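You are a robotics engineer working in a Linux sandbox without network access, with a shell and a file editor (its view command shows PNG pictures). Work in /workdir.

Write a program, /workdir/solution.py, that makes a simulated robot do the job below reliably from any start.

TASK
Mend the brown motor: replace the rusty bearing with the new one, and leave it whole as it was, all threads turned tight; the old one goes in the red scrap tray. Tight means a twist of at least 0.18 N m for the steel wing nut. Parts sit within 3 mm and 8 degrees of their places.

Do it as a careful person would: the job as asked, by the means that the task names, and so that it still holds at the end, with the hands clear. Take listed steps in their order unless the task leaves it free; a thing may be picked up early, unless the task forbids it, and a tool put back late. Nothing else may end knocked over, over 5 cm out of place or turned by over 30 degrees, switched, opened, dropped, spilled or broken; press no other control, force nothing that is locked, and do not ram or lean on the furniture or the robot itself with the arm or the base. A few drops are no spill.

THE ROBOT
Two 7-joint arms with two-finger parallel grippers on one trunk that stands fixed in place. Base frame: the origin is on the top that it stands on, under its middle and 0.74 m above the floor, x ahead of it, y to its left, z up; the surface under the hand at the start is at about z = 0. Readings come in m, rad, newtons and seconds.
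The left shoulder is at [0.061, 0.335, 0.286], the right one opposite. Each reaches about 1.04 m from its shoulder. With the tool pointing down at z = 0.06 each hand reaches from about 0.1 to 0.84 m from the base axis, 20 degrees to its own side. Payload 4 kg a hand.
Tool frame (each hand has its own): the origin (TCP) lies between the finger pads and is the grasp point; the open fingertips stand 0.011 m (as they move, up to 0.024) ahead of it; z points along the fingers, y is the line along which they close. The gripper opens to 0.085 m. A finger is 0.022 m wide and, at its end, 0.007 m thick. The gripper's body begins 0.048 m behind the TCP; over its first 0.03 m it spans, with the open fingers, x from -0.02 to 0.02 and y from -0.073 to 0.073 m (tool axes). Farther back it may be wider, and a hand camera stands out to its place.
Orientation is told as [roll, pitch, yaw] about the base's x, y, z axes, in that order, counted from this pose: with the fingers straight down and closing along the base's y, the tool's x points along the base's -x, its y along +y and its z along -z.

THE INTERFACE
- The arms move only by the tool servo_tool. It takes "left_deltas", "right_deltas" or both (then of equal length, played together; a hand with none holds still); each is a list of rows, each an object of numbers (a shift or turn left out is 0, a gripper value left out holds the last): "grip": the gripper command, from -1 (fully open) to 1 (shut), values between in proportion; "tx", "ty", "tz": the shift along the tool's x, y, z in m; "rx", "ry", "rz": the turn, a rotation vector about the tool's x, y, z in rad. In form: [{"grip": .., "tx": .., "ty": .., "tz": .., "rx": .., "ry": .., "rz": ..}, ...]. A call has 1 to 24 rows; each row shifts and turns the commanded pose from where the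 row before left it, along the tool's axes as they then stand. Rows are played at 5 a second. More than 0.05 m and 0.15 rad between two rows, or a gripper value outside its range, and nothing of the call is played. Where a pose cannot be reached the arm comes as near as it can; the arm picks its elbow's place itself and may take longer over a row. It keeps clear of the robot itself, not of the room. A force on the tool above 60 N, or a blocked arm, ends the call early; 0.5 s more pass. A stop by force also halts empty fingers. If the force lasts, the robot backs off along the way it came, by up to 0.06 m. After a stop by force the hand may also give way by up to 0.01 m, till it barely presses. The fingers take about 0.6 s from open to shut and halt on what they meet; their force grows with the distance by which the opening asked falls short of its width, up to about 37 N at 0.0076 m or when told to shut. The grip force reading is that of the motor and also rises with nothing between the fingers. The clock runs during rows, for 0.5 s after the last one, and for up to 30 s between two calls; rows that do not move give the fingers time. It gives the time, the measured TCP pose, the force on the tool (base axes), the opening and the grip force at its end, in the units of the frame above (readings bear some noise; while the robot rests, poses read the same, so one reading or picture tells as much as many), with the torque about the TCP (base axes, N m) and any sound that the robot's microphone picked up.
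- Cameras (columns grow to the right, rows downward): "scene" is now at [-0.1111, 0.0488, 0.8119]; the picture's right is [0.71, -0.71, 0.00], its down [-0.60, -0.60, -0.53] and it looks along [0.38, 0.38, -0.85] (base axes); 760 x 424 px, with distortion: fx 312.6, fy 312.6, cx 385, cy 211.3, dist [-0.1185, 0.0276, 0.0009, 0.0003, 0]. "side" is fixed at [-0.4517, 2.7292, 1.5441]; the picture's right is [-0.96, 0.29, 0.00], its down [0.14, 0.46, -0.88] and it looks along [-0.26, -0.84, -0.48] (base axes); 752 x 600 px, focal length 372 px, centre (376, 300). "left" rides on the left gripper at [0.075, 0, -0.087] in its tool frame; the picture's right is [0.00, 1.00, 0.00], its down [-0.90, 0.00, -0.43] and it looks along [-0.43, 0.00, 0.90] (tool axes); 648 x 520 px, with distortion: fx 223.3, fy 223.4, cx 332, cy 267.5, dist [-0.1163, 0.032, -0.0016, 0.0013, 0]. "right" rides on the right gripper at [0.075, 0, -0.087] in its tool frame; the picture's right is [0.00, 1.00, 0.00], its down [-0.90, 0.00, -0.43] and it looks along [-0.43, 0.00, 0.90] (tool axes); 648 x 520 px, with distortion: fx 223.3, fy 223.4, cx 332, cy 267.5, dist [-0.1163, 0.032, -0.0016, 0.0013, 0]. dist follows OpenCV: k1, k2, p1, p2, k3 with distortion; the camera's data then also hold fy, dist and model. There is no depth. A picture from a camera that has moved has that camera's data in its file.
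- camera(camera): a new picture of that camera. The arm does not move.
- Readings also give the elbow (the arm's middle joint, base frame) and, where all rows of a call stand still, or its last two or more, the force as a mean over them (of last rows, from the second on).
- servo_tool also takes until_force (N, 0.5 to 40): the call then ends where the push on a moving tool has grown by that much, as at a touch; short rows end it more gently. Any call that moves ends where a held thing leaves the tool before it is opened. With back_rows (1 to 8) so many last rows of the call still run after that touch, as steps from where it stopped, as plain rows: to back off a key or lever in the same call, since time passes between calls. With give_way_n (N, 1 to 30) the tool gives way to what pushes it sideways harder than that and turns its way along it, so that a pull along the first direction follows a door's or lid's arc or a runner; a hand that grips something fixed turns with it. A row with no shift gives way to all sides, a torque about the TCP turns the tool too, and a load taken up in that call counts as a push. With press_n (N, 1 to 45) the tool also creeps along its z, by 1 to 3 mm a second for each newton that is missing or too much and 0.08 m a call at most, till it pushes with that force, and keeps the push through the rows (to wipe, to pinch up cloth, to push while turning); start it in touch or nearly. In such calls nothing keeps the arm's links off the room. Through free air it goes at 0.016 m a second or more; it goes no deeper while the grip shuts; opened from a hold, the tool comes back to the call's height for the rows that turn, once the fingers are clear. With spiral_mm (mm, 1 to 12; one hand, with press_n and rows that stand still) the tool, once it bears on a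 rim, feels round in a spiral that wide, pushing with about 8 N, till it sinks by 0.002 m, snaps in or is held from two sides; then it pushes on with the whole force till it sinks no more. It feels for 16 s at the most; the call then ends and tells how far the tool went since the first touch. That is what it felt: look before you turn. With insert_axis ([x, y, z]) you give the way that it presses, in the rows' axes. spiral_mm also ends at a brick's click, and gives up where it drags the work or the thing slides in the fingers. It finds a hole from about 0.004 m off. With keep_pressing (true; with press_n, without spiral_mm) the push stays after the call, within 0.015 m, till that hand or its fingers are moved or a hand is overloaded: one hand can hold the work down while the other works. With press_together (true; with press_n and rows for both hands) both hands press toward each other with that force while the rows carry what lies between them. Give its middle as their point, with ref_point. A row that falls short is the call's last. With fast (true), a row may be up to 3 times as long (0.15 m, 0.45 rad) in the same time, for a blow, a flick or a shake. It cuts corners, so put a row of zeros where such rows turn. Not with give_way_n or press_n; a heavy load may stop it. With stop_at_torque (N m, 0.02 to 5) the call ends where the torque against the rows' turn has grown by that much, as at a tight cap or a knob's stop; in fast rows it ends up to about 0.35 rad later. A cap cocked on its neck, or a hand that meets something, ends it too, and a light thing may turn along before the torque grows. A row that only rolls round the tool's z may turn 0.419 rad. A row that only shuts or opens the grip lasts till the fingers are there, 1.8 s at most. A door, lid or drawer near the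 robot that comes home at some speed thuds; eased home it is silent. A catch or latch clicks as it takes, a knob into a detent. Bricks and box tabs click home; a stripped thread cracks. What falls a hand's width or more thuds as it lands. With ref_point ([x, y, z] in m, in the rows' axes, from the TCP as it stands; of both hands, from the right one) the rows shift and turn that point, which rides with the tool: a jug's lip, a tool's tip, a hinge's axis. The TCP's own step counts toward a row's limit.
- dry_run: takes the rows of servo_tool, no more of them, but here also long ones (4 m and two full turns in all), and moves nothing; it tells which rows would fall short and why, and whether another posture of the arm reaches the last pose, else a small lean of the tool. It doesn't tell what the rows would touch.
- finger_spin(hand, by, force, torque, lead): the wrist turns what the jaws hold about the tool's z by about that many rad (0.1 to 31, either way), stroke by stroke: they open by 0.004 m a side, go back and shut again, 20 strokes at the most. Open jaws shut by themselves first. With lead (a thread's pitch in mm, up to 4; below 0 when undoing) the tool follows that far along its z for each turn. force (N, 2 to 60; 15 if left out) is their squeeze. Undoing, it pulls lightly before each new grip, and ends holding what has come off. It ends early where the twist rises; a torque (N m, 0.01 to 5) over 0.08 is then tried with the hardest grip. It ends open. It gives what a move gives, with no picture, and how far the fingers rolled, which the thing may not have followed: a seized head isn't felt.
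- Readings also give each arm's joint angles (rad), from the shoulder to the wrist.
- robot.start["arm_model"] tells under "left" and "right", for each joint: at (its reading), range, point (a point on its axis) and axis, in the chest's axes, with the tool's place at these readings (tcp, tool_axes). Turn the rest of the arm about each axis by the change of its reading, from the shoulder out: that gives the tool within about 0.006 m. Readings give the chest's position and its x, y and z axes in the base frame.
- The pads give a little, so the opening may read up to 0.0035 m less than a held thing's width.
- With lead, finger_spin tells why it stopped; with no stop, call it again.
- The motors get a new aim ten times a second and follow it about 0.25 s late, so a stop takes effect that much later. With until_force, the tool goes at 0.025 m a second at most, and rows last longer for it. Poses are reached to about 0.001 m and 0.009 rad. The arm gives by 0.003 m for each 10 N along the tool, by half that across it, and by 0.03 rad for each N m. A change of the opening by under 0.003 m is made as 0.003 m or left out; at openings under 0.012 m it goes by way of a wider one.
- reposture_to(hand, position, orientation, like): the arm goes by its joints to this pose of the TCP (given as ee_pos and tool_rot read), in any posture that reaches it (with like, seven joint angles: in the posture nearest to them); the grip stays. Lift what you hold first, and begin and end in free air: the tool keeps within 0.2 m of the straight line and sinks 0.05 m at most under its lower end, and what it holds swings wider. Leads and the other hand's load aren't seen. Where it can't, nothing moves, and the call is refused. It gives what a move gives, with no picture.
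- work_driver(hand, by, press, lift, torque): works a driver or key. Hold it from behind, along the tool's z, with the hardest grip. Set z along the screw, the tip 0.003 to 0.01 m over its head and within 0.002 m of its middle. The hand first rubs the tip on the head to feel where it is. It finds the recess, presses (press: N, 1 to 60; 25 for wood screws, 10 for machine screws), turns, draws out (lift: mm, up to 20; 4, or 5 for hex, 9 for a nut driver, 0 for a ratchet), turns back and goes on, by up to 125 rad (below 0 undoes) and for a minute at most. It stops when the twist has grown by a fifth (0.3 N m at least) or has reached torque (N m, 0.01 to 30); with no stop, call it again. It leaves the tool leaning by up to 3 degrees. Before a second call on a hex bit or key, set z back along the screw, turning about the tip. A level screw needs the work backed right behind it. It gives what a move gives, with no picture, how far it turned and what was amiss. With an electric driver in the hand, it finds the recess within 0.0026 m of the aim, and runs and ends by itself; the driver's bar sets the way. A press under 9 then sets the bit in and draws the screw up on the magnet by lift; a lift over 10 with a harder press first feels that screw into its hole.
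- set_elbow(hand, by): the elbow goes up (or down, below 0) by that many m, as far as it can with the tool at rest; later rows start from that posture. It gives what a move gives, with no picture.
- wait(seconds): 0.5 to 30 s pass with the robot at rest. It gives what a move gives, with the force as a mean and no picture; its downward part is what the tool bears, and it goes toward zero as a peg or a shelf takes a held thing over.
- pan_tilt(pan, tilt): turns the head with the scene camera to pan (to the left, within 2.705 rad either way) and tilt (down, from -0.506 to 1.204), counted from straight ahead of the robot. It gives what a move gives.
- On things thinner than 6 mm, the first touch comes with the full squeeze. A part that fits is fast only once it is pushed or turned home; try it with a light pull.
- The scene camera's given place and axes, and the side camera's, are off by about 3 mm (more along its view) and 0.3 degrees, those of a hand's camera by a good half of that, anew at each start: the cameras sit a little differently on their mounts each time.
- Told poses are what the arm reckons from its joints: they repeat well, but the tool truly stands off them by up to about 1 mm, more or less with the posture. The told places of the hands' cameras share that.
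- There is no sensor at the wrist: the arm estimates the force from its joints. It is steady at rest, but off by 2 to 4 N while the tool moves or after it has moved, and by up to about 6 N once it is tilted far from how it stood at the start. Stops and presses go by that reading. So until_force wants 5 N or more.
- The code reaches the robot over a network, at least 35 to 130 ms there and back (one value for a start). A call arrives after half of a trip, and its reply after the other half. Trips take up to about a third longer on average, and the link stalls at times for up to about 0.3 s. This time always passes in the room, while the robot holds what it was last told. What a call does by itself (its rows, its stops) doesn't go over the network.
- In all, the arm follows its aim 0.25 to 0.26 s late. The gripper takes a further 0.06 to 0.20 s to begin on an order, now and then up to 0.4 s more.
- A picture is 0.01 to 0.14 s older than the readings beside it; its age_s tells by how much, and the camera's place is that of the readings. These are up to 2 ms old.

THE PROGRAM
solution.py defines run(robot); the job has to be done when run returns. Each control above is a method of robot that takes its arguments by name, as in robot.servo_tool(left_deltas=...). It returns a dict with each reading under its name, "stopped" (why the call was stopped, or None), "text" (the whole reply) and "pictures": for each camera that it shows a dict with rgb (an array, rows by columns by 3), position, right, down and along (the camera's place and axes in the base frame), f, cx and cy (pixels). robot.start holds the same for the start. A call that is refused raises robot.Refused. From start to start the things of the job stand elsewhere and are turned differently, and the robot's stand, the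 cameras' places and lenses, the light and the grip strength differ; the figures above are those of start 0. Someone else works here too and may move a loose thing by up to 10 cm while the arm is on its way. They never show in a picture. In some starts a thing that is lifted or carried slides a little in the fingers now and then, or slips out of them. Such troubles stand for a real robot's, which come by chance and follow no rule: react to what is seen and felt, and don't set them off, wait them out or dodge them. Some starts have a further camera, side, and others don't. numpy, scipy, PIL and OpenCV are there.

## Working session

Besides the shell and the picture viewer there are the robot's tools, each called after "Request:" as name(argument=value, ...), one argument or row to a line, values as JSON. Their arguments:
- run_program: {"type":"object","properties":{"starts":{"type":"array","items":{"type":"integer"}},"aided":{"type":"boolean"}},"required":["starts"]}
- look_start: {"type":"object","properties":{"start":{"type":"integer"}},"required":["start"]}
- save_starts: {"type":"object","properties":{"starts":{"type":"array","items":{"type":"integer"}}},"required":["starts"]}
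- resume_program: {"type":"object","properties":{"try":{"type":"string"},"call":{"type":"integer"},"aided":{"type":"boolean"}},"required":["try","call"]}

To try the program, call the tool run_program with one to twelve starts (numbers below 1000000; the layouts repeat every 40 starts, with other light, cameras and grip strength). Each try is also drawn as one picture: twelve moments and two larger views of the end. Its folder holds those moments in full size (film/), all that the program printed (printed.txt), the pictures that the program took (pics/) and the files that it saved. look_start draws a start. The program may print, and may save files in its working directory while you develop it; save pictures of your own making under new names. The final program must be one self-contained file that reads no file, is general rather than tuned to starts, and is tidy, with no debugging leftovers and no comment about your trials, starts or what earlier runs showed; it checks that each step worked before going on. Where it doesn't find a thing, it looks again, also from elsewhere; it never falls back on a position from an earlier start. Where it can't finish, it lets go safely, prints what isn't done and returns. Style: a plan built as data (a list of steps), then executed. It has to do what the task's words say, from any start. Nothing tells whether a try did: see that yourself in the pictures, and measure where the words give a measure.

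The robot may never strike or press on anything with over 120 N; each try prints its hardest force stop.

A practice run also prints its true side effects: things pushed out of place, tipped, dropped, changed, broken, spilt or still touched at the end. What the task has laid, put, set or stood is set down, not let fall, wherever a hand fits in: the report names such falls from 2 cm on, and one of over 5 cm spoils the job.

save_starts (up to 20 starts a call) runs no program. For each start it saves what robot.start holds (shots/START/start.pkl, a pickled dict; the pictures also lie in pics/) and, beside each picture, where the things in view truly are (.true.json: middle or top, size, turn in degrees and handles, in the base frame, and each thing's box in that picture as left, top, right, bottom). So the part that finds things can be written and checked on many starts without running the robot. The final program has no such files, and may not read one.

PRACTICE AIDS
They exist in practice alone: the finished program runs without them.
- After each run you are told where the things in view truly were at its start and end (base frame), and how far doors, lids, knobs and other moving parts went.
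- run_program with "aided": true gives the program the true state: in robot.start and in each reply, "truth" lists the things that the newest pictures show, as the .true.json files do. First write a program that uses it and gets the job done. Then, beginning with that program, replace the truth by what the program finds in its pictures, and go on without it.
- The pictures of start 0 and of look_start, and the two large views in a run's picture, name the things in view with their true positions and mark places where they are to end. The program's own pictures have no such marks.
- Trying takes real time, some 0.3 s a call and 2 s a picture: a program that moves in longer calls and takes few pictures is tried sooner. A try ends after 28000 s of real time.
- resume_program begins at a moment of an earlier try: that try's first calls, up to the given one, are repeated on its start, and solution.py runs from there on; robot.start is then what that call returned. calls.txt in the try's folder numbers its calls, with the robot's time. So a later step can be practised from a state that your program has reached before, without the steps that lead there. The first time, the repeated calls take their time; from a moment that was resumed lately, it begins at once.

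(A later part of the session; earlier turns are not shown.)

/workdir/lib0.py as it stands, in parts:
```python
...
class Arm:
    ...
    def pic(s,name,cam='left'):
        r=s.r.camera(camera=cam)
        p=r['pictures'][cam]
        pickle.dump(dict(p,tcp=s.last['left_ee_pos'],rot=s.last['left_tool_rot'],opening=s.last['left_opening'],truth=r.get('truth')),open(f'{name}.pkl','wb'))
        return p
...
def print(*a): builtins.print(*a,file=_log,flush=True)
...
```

View /workdir/v/a.png

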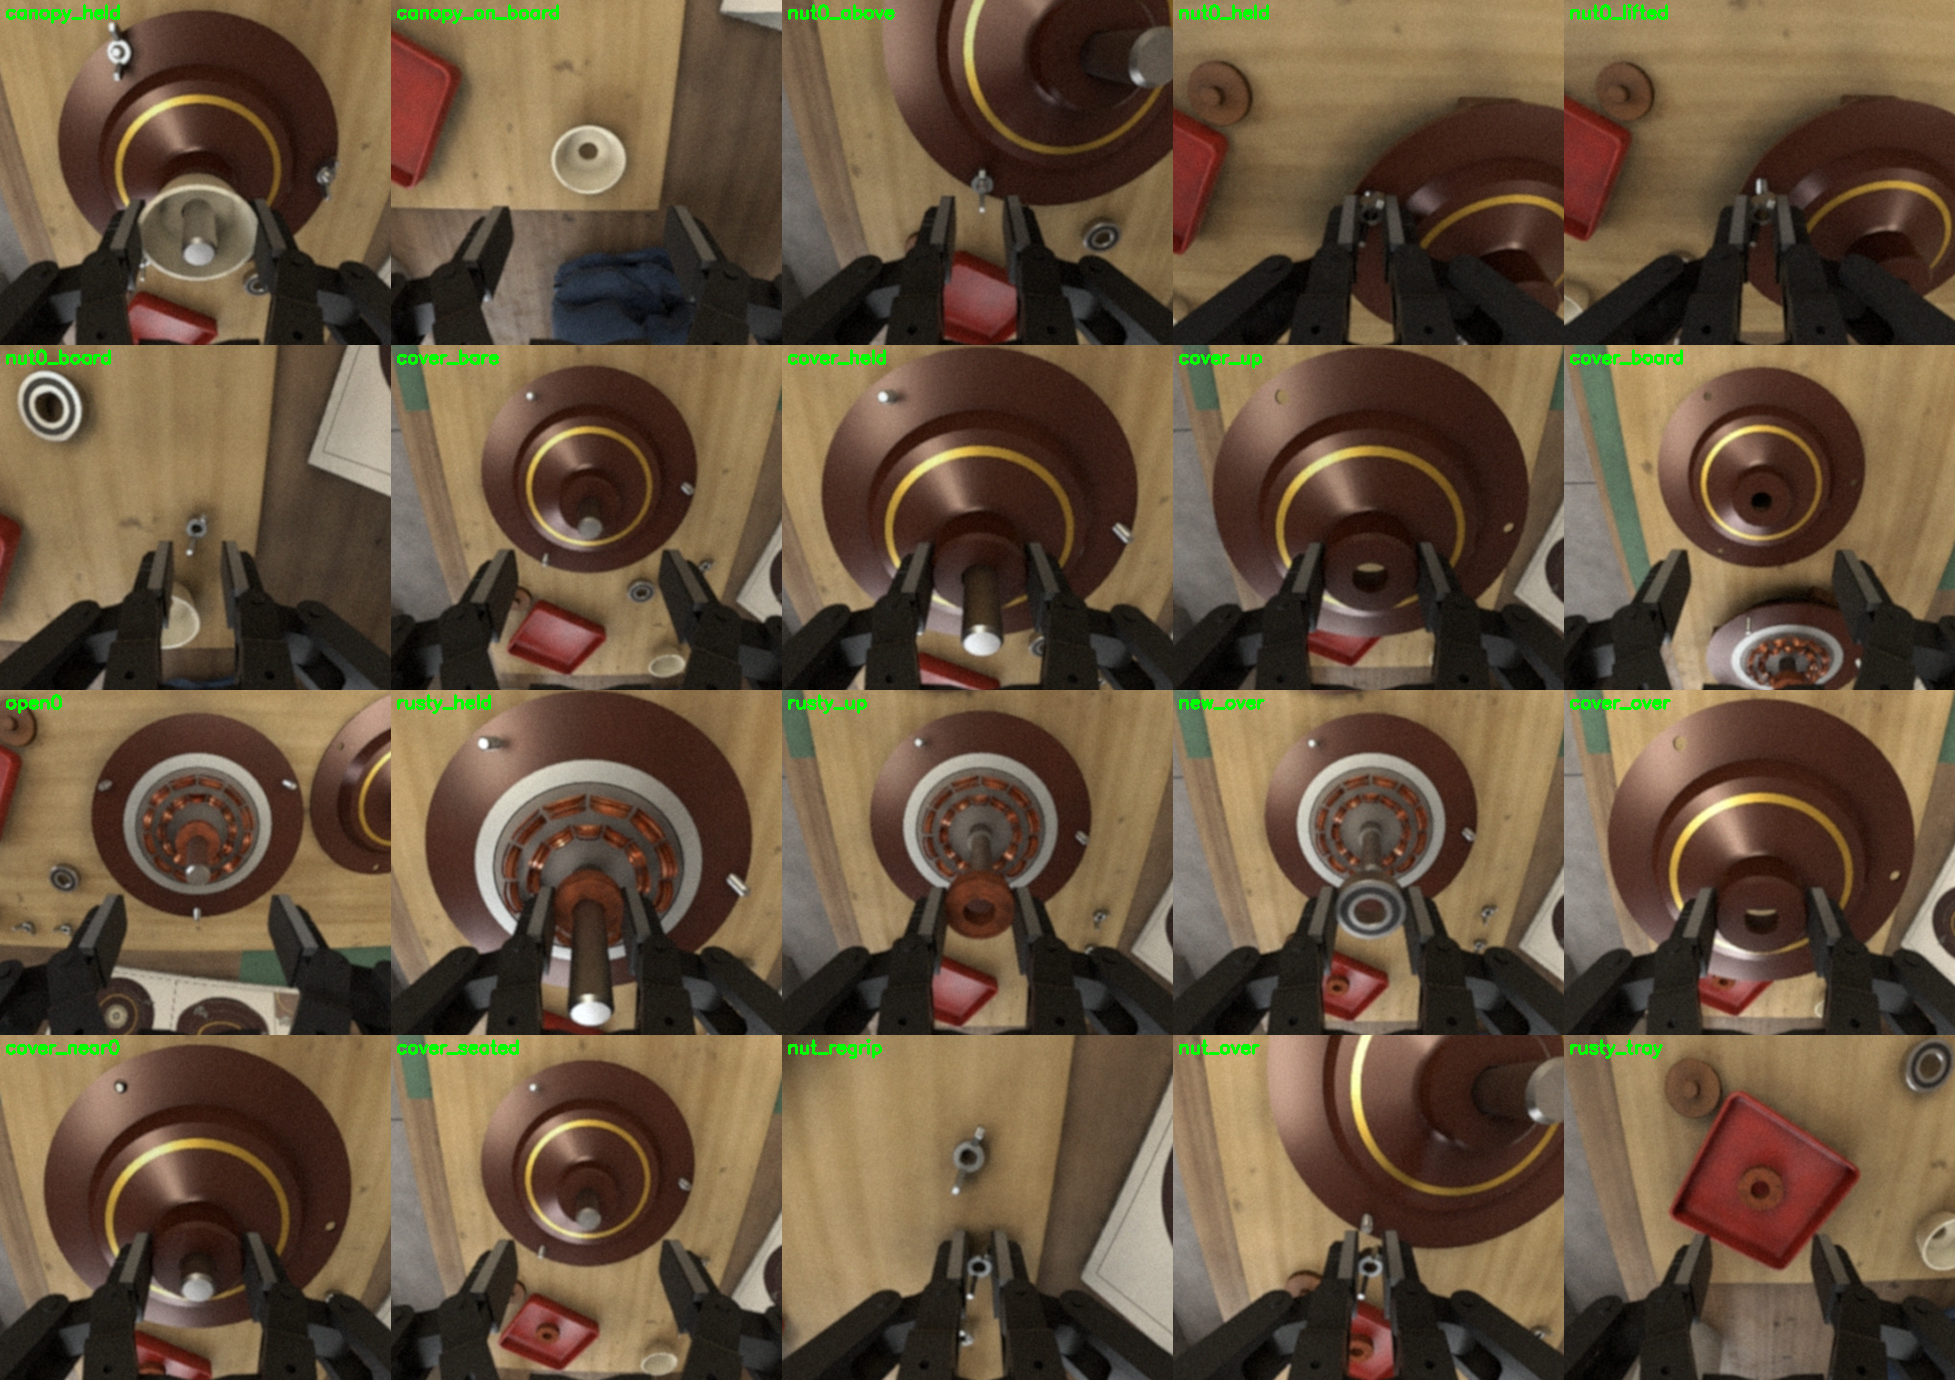

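```bash
cd /workdir; ls runs/010_start4/pics | head -5; cat runs/010_start4/pics/*left.json | head -c 1200; echo; python3 - <<'E'
import pickle,numpy as np,re
d=pickle.load(open('runs/010_start4/m3.pkl','rb'))
print({k:v for k,v in d.items() if k not in('rgb','truth')})
s=pickle.load(open('shots/0/start.pkl','rb'))
print(s['arm_model']['left'])
print(s['text'][:1500])
U=np.array([1,1])/2**.5;V=np.array([-1,1])/2**.5
for blk in open('all.txt').read().split('== ')[1:]:
    n=blk.split()[0]
    def g(name):
        m=re.search(name+r' (\[.*?\]) (\[.*?\]) (\S+) (\[.*?\])',blk)
        return (np.array(eval(m[1])),float(m[3]),eval(m[4])) if m else None
    C=g('fan motor')[0][:2]; b=g('new bearing'); t=g('scrap tray'); l=g('leaflet')
    f=lambda p:f'({(p[:2]-C)@U:+.3f},{(p[:2]-C)@V:+.3f})'
    print(n,C[0],'B',f(b[0]),f'r={np.linalg.norm(b[0][:2]-C):.3f} sh={np.linalg.norm(b[0][:2]-[.061,.335]):.3f}',b[2] if b[2]!=[0.009,0.02] else '','T',f(t[0]),t[1],f'sh={np.linalg.norm(t[0][:2]-[.061,.335]):.3f}','L',(f(l[0]),l[1]) if l else '')
E
```

```text
000_left.json
000_left.png
000_right.json
000_right.png
000_scene.json
{"position": [0.34, 0.4902, 0.4295], "right": [-0.0013, 1.0, -0.0003], "down": [0.9026, 0.0014, 0.4307], "along": [0.4307, 0.0003, -0.9026], "f": 223.3, "cx": 332.0, "cy": 267.5, "fy": 223.4, "dist": [-0.1163, 0.032, -0.0016, 0.0013, 0], "model": "radial", "age_s": 0.039}{"position": [0.4556, 0.4851, 0.2674], "right": [-0.9271, 0.3747, -0.0048], "down": [0.3366, 0.8383, 0.4289], "along": [0.1647, 0.396, -0.9034], "f": 223.3, "cx": 332.0, "cy": 267.5, "fy": 223.4, "dist": [-0.1163, 0.032, -0.0016, 0.0013, 0], "model": "radial", "age_s": 0.025}{"position": [0.5375, 0.5014, 0.2673], "right": [-0.7062, -0.708, -0.0015], "down": [-0.6394, 0.6369, 0.4307], "along": [-0.304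, 0.3052, -0.9025], "f": 223.3, "cx": 332.0, "cy": 267.5, "fy": 223.4, "dist": [-0.1163, 0.032, -0.0016, 0.0013, 0], "model": "radial", "age_s": 0.045}{"position": [0.4315, 0.6071, 0.2675], "right": [0.7045, 0.7097, -0.0006], "down": [0.6407, -0.6356, 0.4306], "along": [0.3053, -0.3037, -0.9025], "f": 223.3, "cx": 332.0, "cy": 267.5, "fy": 223.4, "dist": [-0.1163, 0.032, -0.0016, 0.0013, 0], "model": "radial", "age_s": 0.04}{"position": [0.5382, 0.6076, 0.2677], "right": [0.7073, -0.7069, -0.0041], "down": [-0.6367, -0.
{'position': array([0.5382, 0.6076, 0.2677]), 'right': array([ 0.7073, -0.7069, -0.0041]), 'down': array([-0.6367, -0.6394,  0.431 ]), 'along': array([-0.3074, -0.3022, -0.9023]), 'f': 223.3, 'cx': 332.0, 'cy': 267.5, 'fy': 223.4, 'dist': array([-0.1163,  0.032 , -0.0016,  0.0013,  0.    ]), 'model': 'radial', 'age_s': 0.044, 'tcp': [0.4843, 0.555, 0.1804], 'rot': [-0.004, 0.0, -2.358], 'opening': 0.0851}
{'at': [0.28187, 0.17087, 0.85905, 1.56207, -0.1295, 1.46782, -2.55848], 'range': [[-3.05433, 3.05433], [-2.19911, 2.19911], [-3.05433, 3.05433], [0.03491, 2.53073], [-3.05433, 3.05433], [-2.04204, 2.04204], [-3.05433, 3.05433]], 'point': [[0.06, 0.33, -0.1283], [0.0615, 0.3352, 0.0], [0.0976, 0.3313, 0.2074], [0.1354, 0.3161, 0.4138], [0.3119, 0.4249, 0.3917], [0.3999, 0.4828, 0.3808], [0.4, 0.4828, 0.2133]], 'axis': [[0.0, 0.0, -1.0], [0.2781, 0.9606, 0.0], [0.1634, -0.0473, 0.9854], [-0.5351, 0.8349, 0.1288], [0.8303, 0.5479, -0.1025], [-0.5507, 0.8347, 0.0004], [0.0, 0.0005, -1.0]], 'slides': [False, False, False, False, False, False, False], 'tcp': [0.4, 0.4828, 0.0713], 'tool_axes': [[-1.0, -0.0001, 0.0], [-0.0001, 1.0, 0.0005], [0.0, 0.0005, -1.0]]}
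time: 0.0
left_ee_pos: [0.4001, 0.4828, 0.357]
left_tool_rot: [0.0, 0.0, 0.0]
left_ft_force: [0.0, 0.0, 0.1]
left_moment: [0.0, 0.0, 0.0]
left_opening: 0.0853
left_finger_force: 0.0
left_joint angles: [0.281, 0.171, 0.859, 1.562, -0.129, 1.468, -2.559]
left_elbow: [0.1351, 0.3159, 0.6999]
right_ee_pos: [0.3714, 0.058, 0.3495]
right_tool_rot: [0.0, 0.0, 0.0]
right_ft_force: [0.2, 0.1, -0.1]
right_moment: [0.0, 0.03, 0.01]
right_opening: 0.0853
right_finger_force: 0.2
right_joint angles: [0.864, 0.452, -0.051, 1.138, 0.023, 1.552, 2.234]
right_elbow: [0.1831, -0.194, 0.6651]
chest position: [-0.0, 0.0, 0.286]
chest axes: [[1.0, -0.0002, 0.0], [0.0002, 1.0, 0.0], [0.0, 0.0, 1.0]]
head pan, tilt: [0.784, 1.009]
0 0.484 B (-0.080,+0.151) r=0.170 sh=0.375  T (-0.280,+0.085) -135.0 sh=0.184 L ('(-0.015,-0.302)', -136.0)
1 0.484 B (-0.153,-0.068) r=0.167 sh=0.369  T (-0.243,+0.047) 13.0 sh=0.233 L ('(+0.004,-0.344)', -146.0)
2 0.484 B (-0.140,+0.088) r=0.165 sh=0.320 [0.008, 0.03] T (-0.280,+0.085) -135.0 sh=0.184 L 
3 0.484 B (-0.159,+0.021) r=0.160 sh=0.320  T (-0.245,+0.127) -148.0 sh=0.211 L 
4 0.484 B (-0.133,-0.010) r=0.133 sh=0.356  T (-0.280,+0.085) -135.0 sh=0.184 L ('(-0.023,-0.348)', -145.0)
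5 0.484 B (-0.090,+0.136) r=0.163 sh=0.365  T (-0.221,+0.013) 65.0 sh=0.267 L ('(+0.019,-0.327)', -138.0)
6 0.484 B (-0.185,+0.149) r=0.237 sh=0.270  T (-0.280,+0.085) -135.0 sh=0.184 L 
7 0.484 B (-0.184,+0.014) r=0.184 sh=0.300  T (-0.280,+0.085) -135.0 sh=0.184 L ('(+0.051,-0.344)', -134.0)
8 0.484 B (-0.058,-0.144) r=0.155 sh=0.490  T (-0.245,+0.090) -126.0 sh=0.216 L ('(+0.045,-0.341)', -143.0)
9 0.484 B (-0.163,+0.147) r=0.219 sh=0.292  T (-0.280,+0.085) -135.0 sh=0.184 L 
10 0.484 B (-0.141,+0.169) r=0.220 sh=0.315 [-0.002, 0.023] T (-0.280,+0.085) -135.0 sh=0.184 L ('(-0.038,-0.322)', -131.0)
11 0.52 B (-0.157,+0.061) r=0.168 sh=0.358  T (-0.280,+0.085) -135.0 sh=0.233 L 
12 0.484 B (-0.145,+0.118) r=0.187 sh=0.311 [0.007, 0.03] T (-0.280,+0.085) -135.0 sh=0.184 L 
13 0.484 B (-0.146,+0.017) r=0.147 sh=0.334  T (-0.266,+0.107) 58.0 sh=0.192 L 
14 0.52 B (+0.007,-0.146) r=0.146 sh=0.588  T (-0.244,+0.053) 136.0 sh=0.276 L 
15 0.449 B (-0.001,-0.149) r=0.149 sh=0.499  T (-0.221,+0.004) -133.0 sh=0.231 L ('(-0.005,-0.333)', -140.0)
16 0.484 B (-0.109,+0.158) r=0.192 sh=0.346 [-0.004, 0.03] T (-0.233,+0.019) -151.0 sh=0.255 L 
17 0.484 B (-0.153,-0.034) r=0.156 sh=0.350  T (-0.280,+0.085) -135.0 sh=0.184 L 
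18 0.484 B (-0.128,+0.134) r=0.185 sh=0.327  T (-0.280,+0.085) -135.0 sh=0.184 L 
19 0.484 B (+0.007,+0.163) r=0.163 sh=0.462 [-0.002, 0.025] T (-0.267,+0.081) -154.0 sh=0.198 L 
20 0.484 B (-0.087,+0.169) r=0.190 sh=0.369 [-0.002, 0.022] T (-0.280,+0.085) -135.0 sh=0.184 L 
21 0.484 B (-0.159,+0.035) r=0.163 sh=0.315  T (-0.280,+0.085) -135.0 sh=0.184 L 
22 0.484 B (+0.019,-0.144) r=0.145 sh=0.554  T (-0.251,+0.107) -45.0 sh=0.207 L 
23 0.52 B (+0.065,+0.139) r=0.153 sh=0.570  T (-0.280,+0.085) -135.0 sh=0.233 L ('(+0.035,-0.314)', -134.0)
24 0.484 B (-0.158,+0.036) r=0.162 sh=0.316  T (-0.280,+0.085) -135.0 sh=0.184 L ('(-0.038,-0.328)', -127.0)
25 0.484 B (-0.165,-0.025) r=0.167 sh=0.335  T (-0.264,+0.066) 50.0 sh=0.206 L 
26 0.484 B (-0.102,+0.153) r=0.184 sh=0.353  T (-0.248,+0.059) 6.0 sh=0.223 L 
27 0.484 B (-0.135,+0.030) r=0.138 sh=0.339  T (-0.280,+0.085) -135.0 sh=0.184 L 
28 0.484 B (-0.060,+0.169) r=0.179 sh=0.395 [-0.002, 0.022] T (-0.280,+0.085) -135.0 sh=0.184 L ('(+0.025,-0.310)', -136.0)
29 0.484 B (+0.006,-0.138) r=0.138 sh=0.540  T (-0.230,+0.026) -12.0 sh=0.254 L 
30 0.484 B (+0.028,+0.158) r=0.160 sh=0.482 [-0.004, 0.03] T (-0.263,+0.119) -30.0 sh=0.193 L 
31 0.484 B (-0.038,+0.148) r=0.153 sh=0.417  T (-0.280,+0.085) -135.0 sh=0.184 L 
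32 0.484 B (+0.030,+0.139) r=0.143 sh=0.485  T (-0.280,+0.085) -135.0 sh=0.184 L 
33 0.484 B (+0.045,+0.134) r=0.141 sh=0.499  T (-0.280,+0.085) -135.0 sh=0.184 L 
34 0.484 B (-0.151,+0.052) r=0.159 sh=0.318  T (-0.280,+0.085) -135.0 sh=0.184 L 
35 0.484 B (+0.018,-0.160) r=0.161 sh=0.562  T (-0.254,+0.100) 17.0 sh=0.206 L 
36 0.52 B (-0.021,-0.141) r=0.142 sh=0.562  T (-0.266,+0.099) 3.0 sh=0.243 L 
37 0.484 B (-0.171,+0.153) r=0.229 sh=0.284  T (-0.280,+0.085) -135.0 sh=0.184 L ('(+0.041,-0.337)', -137.0)
38 0.52 B (-0.032,-0.135) r=0.139 sh=0.549  T (-0.280,+0.085) -135.0 sh=0.233 L 
39 0.484 B (-0.163,+0.018) r=0.164 sh=0.318  T (-0.260,+0.071) 49.0 sh=0.208 L 
```

```bash
cd /workdir; python3 - <<'E'
import json
for n in (2,10,12,16,19,20,28,30):
    d=json.load(open(f'shots/{n}/pics/000_left.true.json'))
    L=d if isinstance(d,list) else d.get('things',d)
    for t in L:
        if 'new bear' in t['name']: print(n,t)
E
python3 - <<'E'
import pickle,numpy as np,cv2,json
ims=[]
for n in (2,10,12,16,19,20,28,30):
    d=json.load(open(f'/workdir/shots/{n}/pics/000_left.true.json'))
    L=d if isinstance(d,list) else d.get('things',d)
    b=[t for t in L if 'new bear' in t['name']][0]['box']
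    im=cv2.imread(f'/workdir/shots/{n}/pics/000_left.png')
    x,y=int((b[0]+b[2])/2),int((b[1]+b[3])/2)
    ims.append(cv2.resize(im[y-30:y+30,x-30:x+30],None,fx=4,fy=4,interpolation=cv2.INTER_CUBIC))
cv2.imwrite('/workdir/v/a.png',np.hstack(ims))
E
```

```text
2 {'name': 'new bearing', 'centre': [0.323, 0.518, 0.019], 'size': [0.035, 0.033, 0.011], 'yaw': 135.0, 'tilt': 17, 'foot_top_z': [0.008, 0.03], 'box': [336, 159, 356, 179]}
10 {'name': 'new bearing', 'centre': [0.265, 0.575, 0.01], 'size': [0.035, 0.033, 0.011], 'yaw': -75.0, 'tilt': 18, 'foot_top_z': [-0.002, 0.023], 'box': [363, 114, 386, 139]}
12 {'name': 'new bearing', 'centre': [0.298, 0.536, 0.019], 'size': [0.035, 0.033, 0.011], 'yaw': 25.0, 'tilt': 15, 'foot_top_z': [0.007, 0.03], 'box': [314, 152, 333, 172]}
16 {'name': 'new bearing', 'centre': [0.295, 0.59, 0.013], 'size': [0.035, 0.033, 0.011], 'yaw': -171.0, 'tilt': 31, 'foot_top_z': [-0.004, 0.03], 'box': [399, 139, 416, 159]}
19 {'name': 'new bearing', 'centre': [0.374, 0.675, 0.012], 'size': [0.035, 0.033, 0.011], 'yaw': 29.0, 'tilt': 23, 'foot_top_z': [-0.002, 0.025], 'box': [418, 204, 435, 221]}
20 {'name': 'new bearing', 'centre': [0.303, 0.613, 0.01], 'size': [0.035, 0.033, 0.011], 'yaw': 113.0, 'tilt': 18, 'foot_top_z': [-0.002, 0.022], 'box': [348, 147, 369, 170]}
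28 {'name': 'new bearing', 'centre': [0.322, 0.632, 0.01], 'size': [0.035, 0.033, 0.011], 'yaw': 155.0, 'tilt': 18, 'foot_top_z': [-0.002, 0.022], 'box': [407, 149, 429, 171]}
30 {'name': 'new bearing', 'centre': [0.392, 0.686, 0.013], 'size': [0.035, 0.033, 0.011], 'yaw': 175.0, 'tilt': 31, 'foot_top_z': [-0.004, 0.03], 'box': [404, 223, 420, 241]}
```

View /workdir/v/a.png

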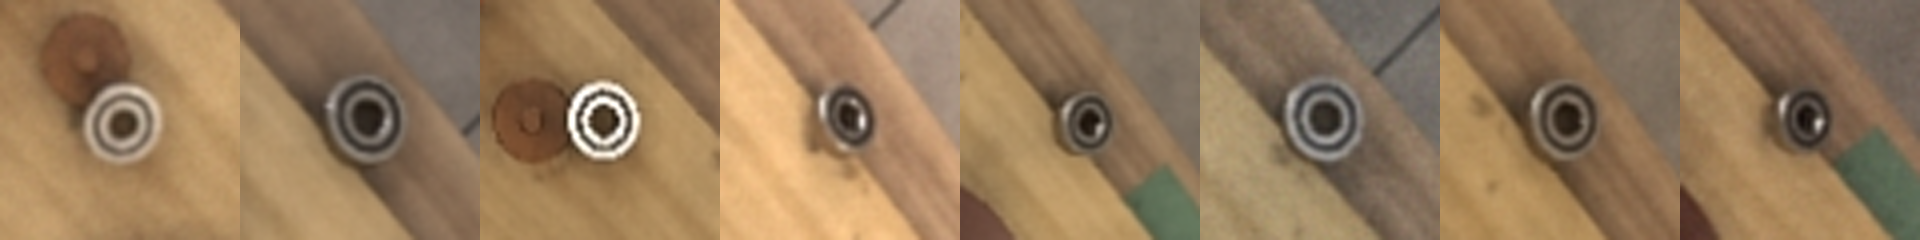

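```bash
mkdir -p /workdir/dev; cd /workdir; cat > dev/vis0.py <<'E'
import numpy as np, cv2, pickle
from scipy.optimize import least_squares
from scipy.spatial.transform import Rotation
UP=np.array([0.,0.,1.])
def plane_axes(normal):
    a=np.cross([0.,1.,0.],normal); a/=np.linalg.norm(a)
    return a,np.cross(normal,a)
class View:
    def __init__(s,pic,mount=np.zeros(6)):
        s.rgb=pic['rgb'].astype(np.float32)
        s.told_at=np.array(pic['position'],float)
        s.told_axes=Rotation.from_matrix(np.column_stack([pic['right'],pic['down'],pic['along']])).as_matrix()
        s.K=np.array([[pic['f'],0,pic['cx']],[0,pic.get('fy',pic['f']),pic['cy']],[0,0,1.]])
        s.dist=np.array(pic.get('dist',np.zeros(5)),float)
        s.remount(mount); s.pic=pic
    def remount(s,m):
        s.at=s.told_at+s.told_axes@m[:3]
        s.axes=s.told_axes@Rotation.from_rotvec(m[3:]).as_matrix()
    def project(s,P):
        q=(P-s.at)@s.axes
        z=np.maximum(q[...,2],1e-3)
        x,y=np.clip(q[...,0]/z,-4,4),np.clip(q[...,1]/z,-4,4)
        k1,k2,p1,p2,k3=s.dist
        r2=x*x+y*y; k=1+r2*(k1+r2*(k2+r2*k3))
        return np.stack([s.K[0,0]*(x*k+2*p1*x*y+p2*(r2+2*x*x))+s.K[0,2],s.K[1,1]*(y*k+p1*(r2+2*y*y)+2*p2*x*y)+s.K[1,2]],-1)
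    def sample(s,P,img=None,interp=cv2.INTER_LINEAR):
        uv=s.project(P).astype(np.float32)
        return cv2.remap(s.rgb if img is None else img,uv[...,0],uv[...,1],interp)
    def ortho(s,c,half,res,img=None):
        g=np.arange(-half,half+res/2,res)
        P=np.stack(np.broadcast_arrays(c[0]+g[None,:],c[1]-g[:,None],c[2]),-1)
        return s.sample(P,img,cv2.INTER_CUBIC)
    def polar(s,c,radii,n=180,img=None,normal=UP):
        a,b=plane_axes(normal); t=np.arange(n)*2*np.pi/n
        d=np.cos(t)[:,None]*a+np.sin(t)[:,None]*b
        P=c+d[:,None,:]*np.asarray(radii)[None,:,None]
        return s.sample(P,img,cv2.INTER_CUBIC),d
def load(f): return View(pickle.load(open(f,'rb')))
def truth(v,name):
    return [t for t in v.pic['truth'] if name in t['name'] and 'centre' in t]
def save(ims,cols,f='/workdir/v/a.png'):
    ims=[np.clip(i,0,255).astype(np.uint8) for i in ims]
    ims=[np.dstack([i]*3) if i.ndim==2 else i for i in ims]
    h=max(i.shape[0] for i in ims);w=max(i.shape[1] for i in ims)
    ims=[cv2.copyMakeBorder(i,0,h-i.shape[0]+2,0,w-i.shape[1]+2,0) for i in ims]
    while len(ims)%cols: ims.append(np.zeros_like(ims[0]))
    cv2.imwrite(f,np.vstack([np.hstack(ims[i:i+cols]) for i in range(0,len(ims),cols)])[:,:,::-1])
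E
cat > dev/t1.py <<'E'
from vis0 import *
ims=[]
for f,z in (('010_start4/over',0.07),('010_start7/over',0.07),('008_start1/open0',0.06),('008_start0/rusty_open',0.06),('008_start0/cover_bare',0.051),('008_start3/cover_board',0.012)):
    v=load(f'/workdir/runs/{f}.pkl')
    c=np.array(truth(v,'top cover' if 'board' in f else 'fan motor')[0]['centre']); c[2]=z
    ims.append(v.ortho(c,0.105,0.00035)); print(v.at)
save(ims,3)
E
cd dev; python3 t1.py
```

```text
[0.4668 0.5381 0.3874]
[0.467  0.539  0.3873]
[0.4316 0.6081 0.2673]
[0.5377 0.6075 0.1786]
[0.5377 0.6081 0.2667]
[0.6646 0.7768 0.2375]
```

View /workdir/v/a.png

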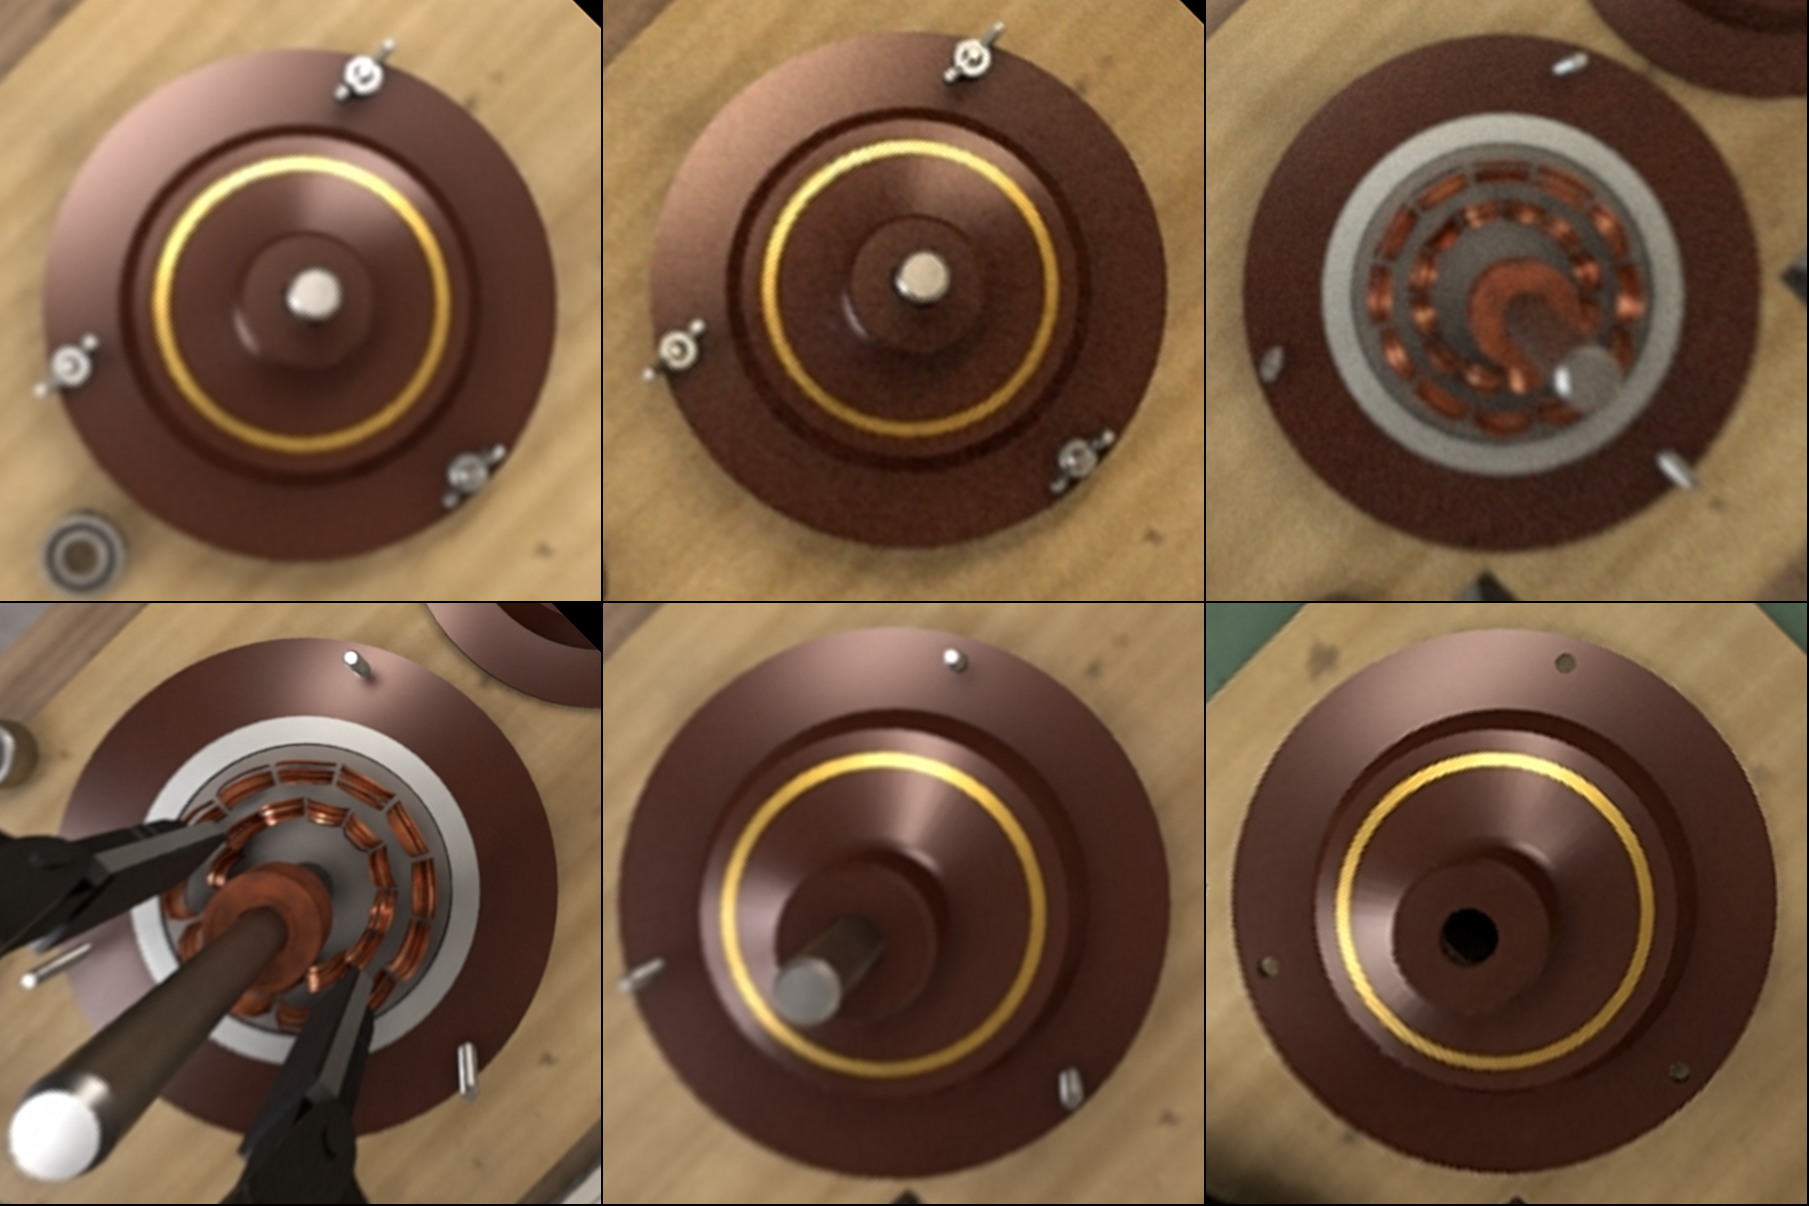

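```bash
cd /workdir; cat >> dev/vis0.py <<'E'
from scipy.ndimage import gaussian_filter1d, gaussian_filter
def pixel_size(v,P): return np.linalg.norm(P-v.at)/v.K[0,0]
def edges(v,img,c,r,sign,reach,normal=UP,n=120,least=0.25,only=None):
    """pixels of an edge near the circle; sign>0: img rises outward"""
    px=pixel_size(v,c); step=px/3
    radii=r+np.arange(-reach-2*px,reach+2*px,step)
    prof,d=v.polar(c,radii,n*3,img,normal)
    prof=gaussian_filter(prof,(1.2,2),mode=('wrap','nearest'))[::3]; d=d[::3]
    g=sign*np.gradient(prof,axis=1)[:,5:-5]; radii=radii[5:-5]
    k=np.clip(g.argmax(1),1,len(radii)-2); i=np.arange(n)
    a,b,e=g[i,k-1],g[i,k],g[i,k+1]
    ok=(b>=a)&(b>=e)&(b>least*np.percentile(b,75))&(b>0)
    rr=radii[k]+step*0.5*(a-e)/np.minimum(a-2*b+e,-1e-9)
    P=c+d*rr[:,None]
    if only is not None: ok&=only(P)
    q=(P[ok]-v.at)@v.axes
    return q/q[:,2:]
def miss(v,rays,c,r,normal=UP):
    d=rays@v.axes.T
    t=((c-v.at)@normal)/(d@normal)
    return (np.linalg.norm(v.at+d*t[:,None]-c,axis=1)-r)/pixel_size(v,c)
def yellow(v): return v.rgb[...,1]-v.rgb[...,2]
def green(v): return np.ascontiguousarray(v.rgb[...,1])
def blue(v): return np.ascontiguousarray(v.rgb[...,2])
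E
cat > dev/t2.py <<'E'
from vis0 import *
import glob
np.set_printoptions(precision=2,suppress=True,linewidth=200)
S=sorted(glob.glob('/workdir/runs/010_start*'))+sorted(glob.glob('/workdir/runs/008_start*'))
def gold(v): return v.rgb[...,1]-0.8*v.rgb[...,2]
rings=[[gold,0.0470,0.0715,1],[gold,0.0515,0.0695,-1],[yellow,0.096,0.051,1]]
data=[]
for s in S:
    vs=[load(f) for f in sorted(glob.glob(s+'/m?.pkl')+glob.glob(s+'/over.pkl'))]
    c=np.array(truth(vs[0],'fan motor')[0]['centre']); c[2]=0
    data.append([vs,np.r_[np.zeros(6),c[:2]],c])
G=np.array([[r[1],r[2]] for r in rings]).ravel()
def collect(vs,x,G,reach):
    obs=[]
    for v in vs:
        v.remount(x[:6])
        for j,(f,_,_,sg) in enumerate(rings):
            obs.append((v,j,edges(v,f(v),np.r_[x[6:8],G[2*j+1]],G[2*j],sg,reach,n=60)))
    return obs
def res(x,G,vs,obs):
    for v in vs: v.remount(x[:6])
    return np.concatenate([miss(v,p,np.r_[x[6:8],G[2*j+1]],G[2*j]) for v,j,p in obs]+[0.3*x[:3]/0.002,0.3*x[3:6]/0.003])
for reach in (0.007,0.003,0.0015,0.0015):
    OBS=[]
    for d in data:
        obs=collect(d[0],d[1],G,reach); OBS.append(obs)
        d[1]=least_squares(res,d[1],args=(G,d[0],obs),loss='cauchy',f_scale=0.3 if reach<0.005 else 1,x_scale=0.001).x
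    if reach<0.005:
        def full(y):
            return np.concatenate([res(y[6+8*i:14+8*i],y[:6],d[0],OBS[i]) for i,d in enumerate(data)])
        y=least_squares(full,np.concatenate([G]+[d[1] for d in data]),loss='cauchy',f_scale=0.3,x_scale=0.001,max_nfev=12).x
        G=y[:6]
        for i,d in enumerate(data): d[1]=y[6+8*i:14+8*i]
    print(G*1e3)
for s,d,obs in zip(S,data,OBS):
    r=res(d[1],G,d[0],obs)
    print(s[-11:],d[1][:3]*1e3,np.degrees(d[1][3:6]),(d[1][6:]-d[2][:2])*1e3,'med',np.median(np.abs(r)).round(3),len(r))
pickle.dump({s.split('/')[-1]:d[1] for s,d in zip(S,data)},open('mounts.pkl','wb'))
E
cd dev; time python3 t2.py
```

```text
[47.  71.5 51.5 69.5 96.  51. ]
[47.93 65.02 52.46 64.74 95.74 50.63]
[47.93 64.97 52.47 64.68 95.76 50.58]
[47.93 64.96 52.47 64.67 95.76 50.57]
010_start10 [ 0.43  0.35 -1.38] [-0.03  0.07 -0.11] [ 1.11 -0.12] med 0.134 782
010_start11 [ 2.23  0.99 -1.19] [-0.01  0.17  0.04] [0.11 0.3 ] med 0.206 782
010_start12 [ 0.39 -0.49 -0.1 ] [-0.1  -0.19  0.08] [-0.07  0.12] med 0.153 779
010_start13 [-0.79  0.55  4.03] [-0.07 -0.06  0.26] [ 0.56 -0.33] med 0.173 778
010_start14 [-0.24  2.09  0.52] [0.13 0.18 0.05] [0.51 0.48] med 0.177 781
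/010_start2 [-0.09  1.13 -0.43] [0.06 0.1  0.01] [-0.16 -0.14] med 0.156 781
/010_start4 [-0.74  0.21 -0.48] [0.06 0.06 0.06] [ 0.8 -0.5] med 0.135 777
/010_start5 [0.35 0.75 0.27] [ 0.15  0.38 -0.26] [0.62 0.01] med 0.111 773
/010_start6 [-1.21  0.53 -5.51] [-0.11  0.05 -0.02] [-0.02 -0.36] med 0.13 780
/010_start7 [1.15 2.2  1.72] [-0.28  0.16 -0.03] [1.   0.29] med 0.129 785
/010_start8 [0.58 1.47 0.63] [0.05 0.06 0.09] [ 0.39 -0.12] med 0.117 783
/010_start9 [ 2.33  0.79 -0.03] [-0.    0.01 -0.19] [ 0.89 -0.53] med 0.198 783
/008_start0 [ 1.17 -1.26  1.63] [ 0.23  0.01 -0.03] [-0.27  0.44] med 0.097 596
/008_start1 [-0.75 -1.05  0.74] [-0.11 -0.02 -0.02] [ 0.65 -1.22] med 0.187 594
/008_start3 [ 0.47  0.81 -0.66] [0.17 0.11 0.03] [ 0.12 -0.05] med 0.15 601
real	0m19.226s
user	0m22.642s
sys	0m0.865s
```

```bash
cd /workdir; cat >> dev/vis0.py <<'E'
def gold(v): return v.rgb[...,1]-0.8*v.rgb[...,2]
import os
MOUNTS=pickle.load(open('/workdir/dev/mounts.pkl','rb')) if os.path.exists('/workdir/dev/mounts.pkl') else {}
MOUNTS['009_start1']=MOUNTS.get('008_start1')
def loadc(f):
    v=load('/workdir/runs/'+f+'.pkl'); v.remount(MOUNTS[f.split('/')[0]][:6]); return v
def fit_xy(v,rings,c,reaches=(0.005,0.002,0.0012)):
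    c=np.array(c,float)
    for reach in reaches:
        obs=[(edges(v,f(v),c+UP*z,r,sg,reach),r,z) for f,r,z,sg in rings]
        fn=lambda x:np.concatenate([miss(v,p,np.r_[x,c[2]+z],r) for p,r,z in obs])
        s=least_squares(fn,c[:2],loss='cauchy',f_scale=0.4,x_scale=0.001); c[:2]=s.x
    return c,np.median(np.abs(s.fun)),np.mean(np.abs(s.fun)<0.6)
E
cat > dev/t3.py <<'E'
from vis0 import *
np.set_printoptions(precision=2,suppress=True,linewidth=200)
GOLD=[(gold,0.04793,0.06496,1),(gold,0.05247,0.06467,-1)]; RIM=[(yellow,0.09576,0.0506,1)]
for s in ['010_start11','010_start9','010_start7','008_start1','008_start0']:
    C=np.r_[MOUNTS[s][6:],0]
    for n in ['m0','m1','m2','m3','over','canopy_held','nut0_above','nut0_held','nut1_above','nut2_above','cover_bare','cover_held']:
        if not os.path.exists(f'/workdir/runs/{s}/{n}.pkl'): continue
        v=loadc(f'{s}/{n}')
        a=fit_xy(v,GOLD,C); b=fit_xy(v,RIM,C)
        print(s,n.ljust(12),(a[0]-C)[:2]*1e3,np.array(a[1:]),(b[0]-C)[:2]*1e3,np.array(b[1:]),truth(v,'top cover')[0]['centre'] if truth(v,'top cover') else '')
E
cd dev; time python3 t3.py
```

```text
010_start11 m0           [ 0.01 -0.26] [0.1  0.98] [ 0.01 -0.13] [0.17 0.95] [0.52, 0.59, 0.072]
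010_start11 m1           [-0.32  0.77] [0.09 0.96] [-0.27  0.96] [0.14 0.97] [0.52, 0.59, 0.072]
010_start11 m2           [-0.08  0.08] [0.06 0.99] [-0.05  0.1 ] [0.16 0.91] [0.52, 0.59, 0.072]
010_start11 m3           [ 0.05 -0.2 ] [0.09 0.98] [ 0.15 -0.07] [0.26 0.93] [0.52, 0.59, 0.072]
010_start11 over         [ 0.11 -0.19] [0.24 1.  ] [0.02 0.15] [0.15 0.98] [0.52, 0.59, 0.072]
010_start11 canopy_held  [ 0.05 -0.12] [0.06 0.99] [ 0.05 -0.11] [0.11 0.93] [0.52, 0.59, 0.072]
010_start9 m0           [-0.28  0.22] [0.1  0.98] [-0.38  0.22] [0.13 0.99] [0.484, 0.555, 0.072]
010_start9 m1           [0.18 0.17] [0.07 0.98] [0.24 0.16] [0.12 0.99] [0.484, 0.555, 0.072]
010_start9 m2           [-0.38 -0.36] [0.09 0.98] [-0.48 -0.41] [0.2  0.97] [0.484, 0.555, 0.072]
010_start9 m3           [ 0.34 -0.11] [0.08 0.98] [ 0.31 -0.12] [0.1  0.96] [0.484, 0.555, 0.072]
010_start9 over         [ 0.03 -0.03] [0.1 1. ] [-0.04  0.06] [0.1  0.99] [0.484, 0.555, 0.072]
010_start9 canopy_held  [ 0.57 -0.05] [0.16 0.99] [ 0.54 -0.03] [0.07 0.96] [0.484, 0.555, 0.072]
010_start7 m0           [0.18 0.06] [0.11 0.97] [0.03 0.18] [0.26 0.93] [0.484, 0.555, 0.072]
010_start7 m1           [-0.25 -0.11] [0.14 1.  ] [-0.13 -0.06] [0.17 0.94] [0.484, 0.555, 0.072]
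010_start7 m2           [-0.14 -0.05] [0.13 0.98] [-0.11  0.07] [0.14 0.94] [0.484, 0.555, 0.072]
010_start7 m3           [0.09 0.02] [0.11 0.98] [0.2  0.18] [0.19 0.95] [0.484, 0.555, 0.072]
010_start7 over         [-0.04 -0.08] [0.06 1.  ] [0.   0.14] [0.15 0.97] [0.484, 0.555, 0.072]
010_start7 canopy_held  [-0.28 -0.4 ] [0.21 0.97] [-0.16 -0.26] [0.16 0.87] [0.484, 0.555, 0.072]
008_start1 m0           [0.17 0.02] [0.11 0.99] [ 0.16 -0.08] [0.29 0.77] [0.484, 0.555, 0.072]
008_start1 m1           [-0.15  0.1 ] [0.16 0.98] [-0.31 -0.02] [0.3  0.75] [0.484, 0.555, 0.072]
008_start1 m2           [ 0.1  -0.05] [0.13 0.98] [ 0.16 -0.15] [0.33 0.74] [0.484, 0.555, 0.072]
008_start1 m3           [-0.12 -0.04] [0.15 0.99] [-0.12 -0.05] [0.28 0.81] [0.484, 0.555, 0.072]
008_start1 canopy_held  [0.14 0.75] [0.1  0.97] [0.14 0.63] [0.19 0.89] [0.484, 0.555, 0.072]
008_start1 nut0_above   [0.02 0.4 ] [0.16 0.87] [0.12 0.44] [0.51 0.61] [0.484, 0.555, 0.072]
008_start1 nut0_held    [1.15 0.98] [0.18 0.86] [0.95 1.19] [0.39 0.56] [0.484, 0.555, 0.072]
008_start1 nut1_above   [0.1  0.79] [0.15 0.96] [0.13 0.86] [0.25 0.83] [0.484, 0.555, 0.072]
008_start1 nut2_above   [0.08 0.63] [0.27 0.93] [0.54 0.75] [0.26 0.76] [0.485, 0.555, 0.072]
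008_start1 cover_bare   [0.41 0.42] [0.18 0.99] [0.48 0.55] [0.22 0.81] [0.485, 0.555, 0.072]
008_start1 cover_held   [-0.12  1.3 ] [0.13 0.9 ] [-0.02  1.31] [0.29 0.73] [0.484, 0.556, 0.072]
008_start0 m0           [-0.03  0.09] [0.06 0.99] [-0.07  0.16] [0.13 1.  ] [0.484, 0.555, 0.072]
008_start0 m1           [-0.04 -0.18] [0.07 0.99] [-0.02 -0.04] [0.13 0.98] [0.484, 0.555, 0.072]
008_start0 m2           [-0.01  0.07] [0.04 0.98] [-0.    0.14] [0.09 0.99] [0.484, 0.555, 0.072]
008_start0 m3           [ 0.04 -0.17] [0.05 0.98] [-0.06  0.03] [0.11 0.98] [0.484, 0.555, 0.072]
008_start0 canopy_held  [ 0.02 -0.42] [0.13 0.99] [-0.04 -0.36] [0.12 0.95] [0.484, 0.555, 0.072]
008_start0 nut0_above   [ 0.17 -0.47] [0.31 0.98] [ 0.19 -0.37] [0.23 0.98] [0.484, 0.555, 0.072]
008_start0 nut0_held    [ 0.35 -0.45] [0.14 0.99] [ 0.48 -0.3 ] [0.13 0.89] [0.485, 0.555, 0.072]
008_start0 nut1_above   [ 0.31 -0.54] [0.11 0.99] [ 0.29 -0.4 ] [0.13 0.97] [0.485, 0.555, 0.072]
008_start0 nut2_above   [ 1.08 -0.71] [0.1 1. ] [ 1.   -0.72] [0.12 0.87] [0.485, 0.554, 0.072]
008_start0 cover_bare   [ 1.37 -0.96] [0.06 1.  ] [ 1.33 -0.82] [0.11 1.  ] [0.486, 0.554, 0.072]
008_start0 cover_held   [ 1.27 -1.  ] [0.17 0.96] [ 1.28 -0.91] [0.17 0.89] [0.485, 0.554, 0.072]
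real	0m1.845s
user	0m1.956s
sys	0m0.064s
```

```bash
cd /workdir; cat > dev/t4.py <<'E'
from vis0 import *
np.set_printoptions(precision=2,suppress=True,linewidth=200)
def shared(groups,rings,free=None,reaches=(0.005,0.003,0.0015,0.001)):
    G=np.array([[r[1],r[2]] for r in rings]).ravel(); n=len(G)
    X=np.concatenate([np.array(g[1][:2],float) for g in groups])
    for it,reach in enumerate(reaches):
        obs=[(i,j,v,edges(v,f(v),np.r_[X[2*i:2*i+2],G[2*j+1]],G[2*j],sg,reach,n=60)) for i,g in enumerate(groups) for v in g[0] for j,(f,_,_,sg) in enumerate(rings)]
        fn=lambda y:np.concatenate([miss(v,p,np.r_[y[n+2*i:n+2*i+2],y[2*j+1]],y[2*j]) for i,j,v,p in obs])
        s=least_squares(fn,np.r_[G,X],loss='cauchy',f_scale=0.4,x_scale=0.001); G,X=s.x[:n],s.x[n:]
    print(G*1e3,[np.median(np.abs(np.concatenate([miss(v,p,np.r_[X[2*i:2*i+2],G[2*j+1]],G[2*j]) for i,j,v,p in obs if j==k]))).round(2) for k in range(len(rings))])
    print(((X.reshape(-1,2)-[g[1][:2] for g in groups])*1e3).ravel())
if __name__=='__main__':
    g=[]
    for s in ('008_start0','008_start1','008_start3'):
        vs=[loadc(f'{s}/{n}') for n in ('open0','open1','open2','rusty_open')]
        g.append((vs,truth(vs[0],'fan motor')[0]['centre']))
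    shared(g,[(blue,0.0635,0.06,-1),(blue,0.0535,0.06,1),(yellow,0.096,0.0476,1)])
    def red(v): return v.rgb[...,0]-v.rgb[...,2]
    shared([(x[0][:3],x[1]) for x in g],[(red,0.0175,0.079,-1)])
    g=[]
    for s in MOUNTS:
        if s[:3]=='009': continue
        vs=[loadc(f'{s}/m{n}') for n in range(4)]
        g.append((vs,truth(vs[0],'canopy')[0]['centre']))
    shared(g,[(green,0.0275,0.12,-1),(green,0.0255,0.12,1)],reaches=(0.003,0.002,0.001))
    g=[]
    for s in MOUNTS:
        if s[:3]!='010' or s in('010_start2','010_start10','010_start12'): continue
        vs=[loadc(f'{s}/bv{n}') for n in range(3)]
        g.append((vs,truth(vs[0],'new bear')[0]['centre']))
    shared(g,[(blue,0.0145,0.02,1),(blue,0.0105,0.02,-1),(blue,0.0075,0.02,1)],reaches=(0.002,0.0015,0.001))
    ims=[]
    for s in MOUNTS:
        if s[:3]!='010': continue
        for n in ('bv0','bv1','bv2','b_held0','b_held1'):
            v=loadc(f'{s}/{n}'); c=np.array(truth(v,'new bear')[0]['centre'])+UP*0.0055
            ims.append(v.ortho(c,0.028,0.0003))
    save(ims,10)
E
cd dev; time python3 t4.py
```

```text
[66.01 48.25 55.9  48.06 95.58 47.97] [np.float64(0.2), np.float64(0.13), np.float64(0.16)]
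[-0.81  0.7   0.33 -0.66 -0.67 -0.62]
[17.79 75.18] [np.float64(0.33)]
[-1.    1.17  0.11 -0.3  -0.81 -0.46]
[ 27.26 119.91  24.74 119.87] [np.float64(0.22), np.float64(0.18)]
[ 0.73 -0.12 -0.19  0.22 -0.31  0.02  0.28 -0.42  0.19  0.47 -0.42 -0.1   0.58 -0.51  0.33  0.09 -0.33 -0.22  0.7   0.2   0.22 -0.22  0.61 -0.52 -0.49  0.36  0.38 -1.07 -0.07 -0.15]
[14.08 19.51 10.75 19.59  7.56 19.04] [np.float64(0.14), np.float64(0.16), np.float64(0.21)]
[-0.46  0.31 -0.77  0.12  0.6   0.31  0.68 -0.39  0.14  0.22 -0.94  0.01  0.64  0.11  0.2   0.09  1.   -0.63]
real	0m5.462s
user	0m7.845s
sys	0m0.339s
```

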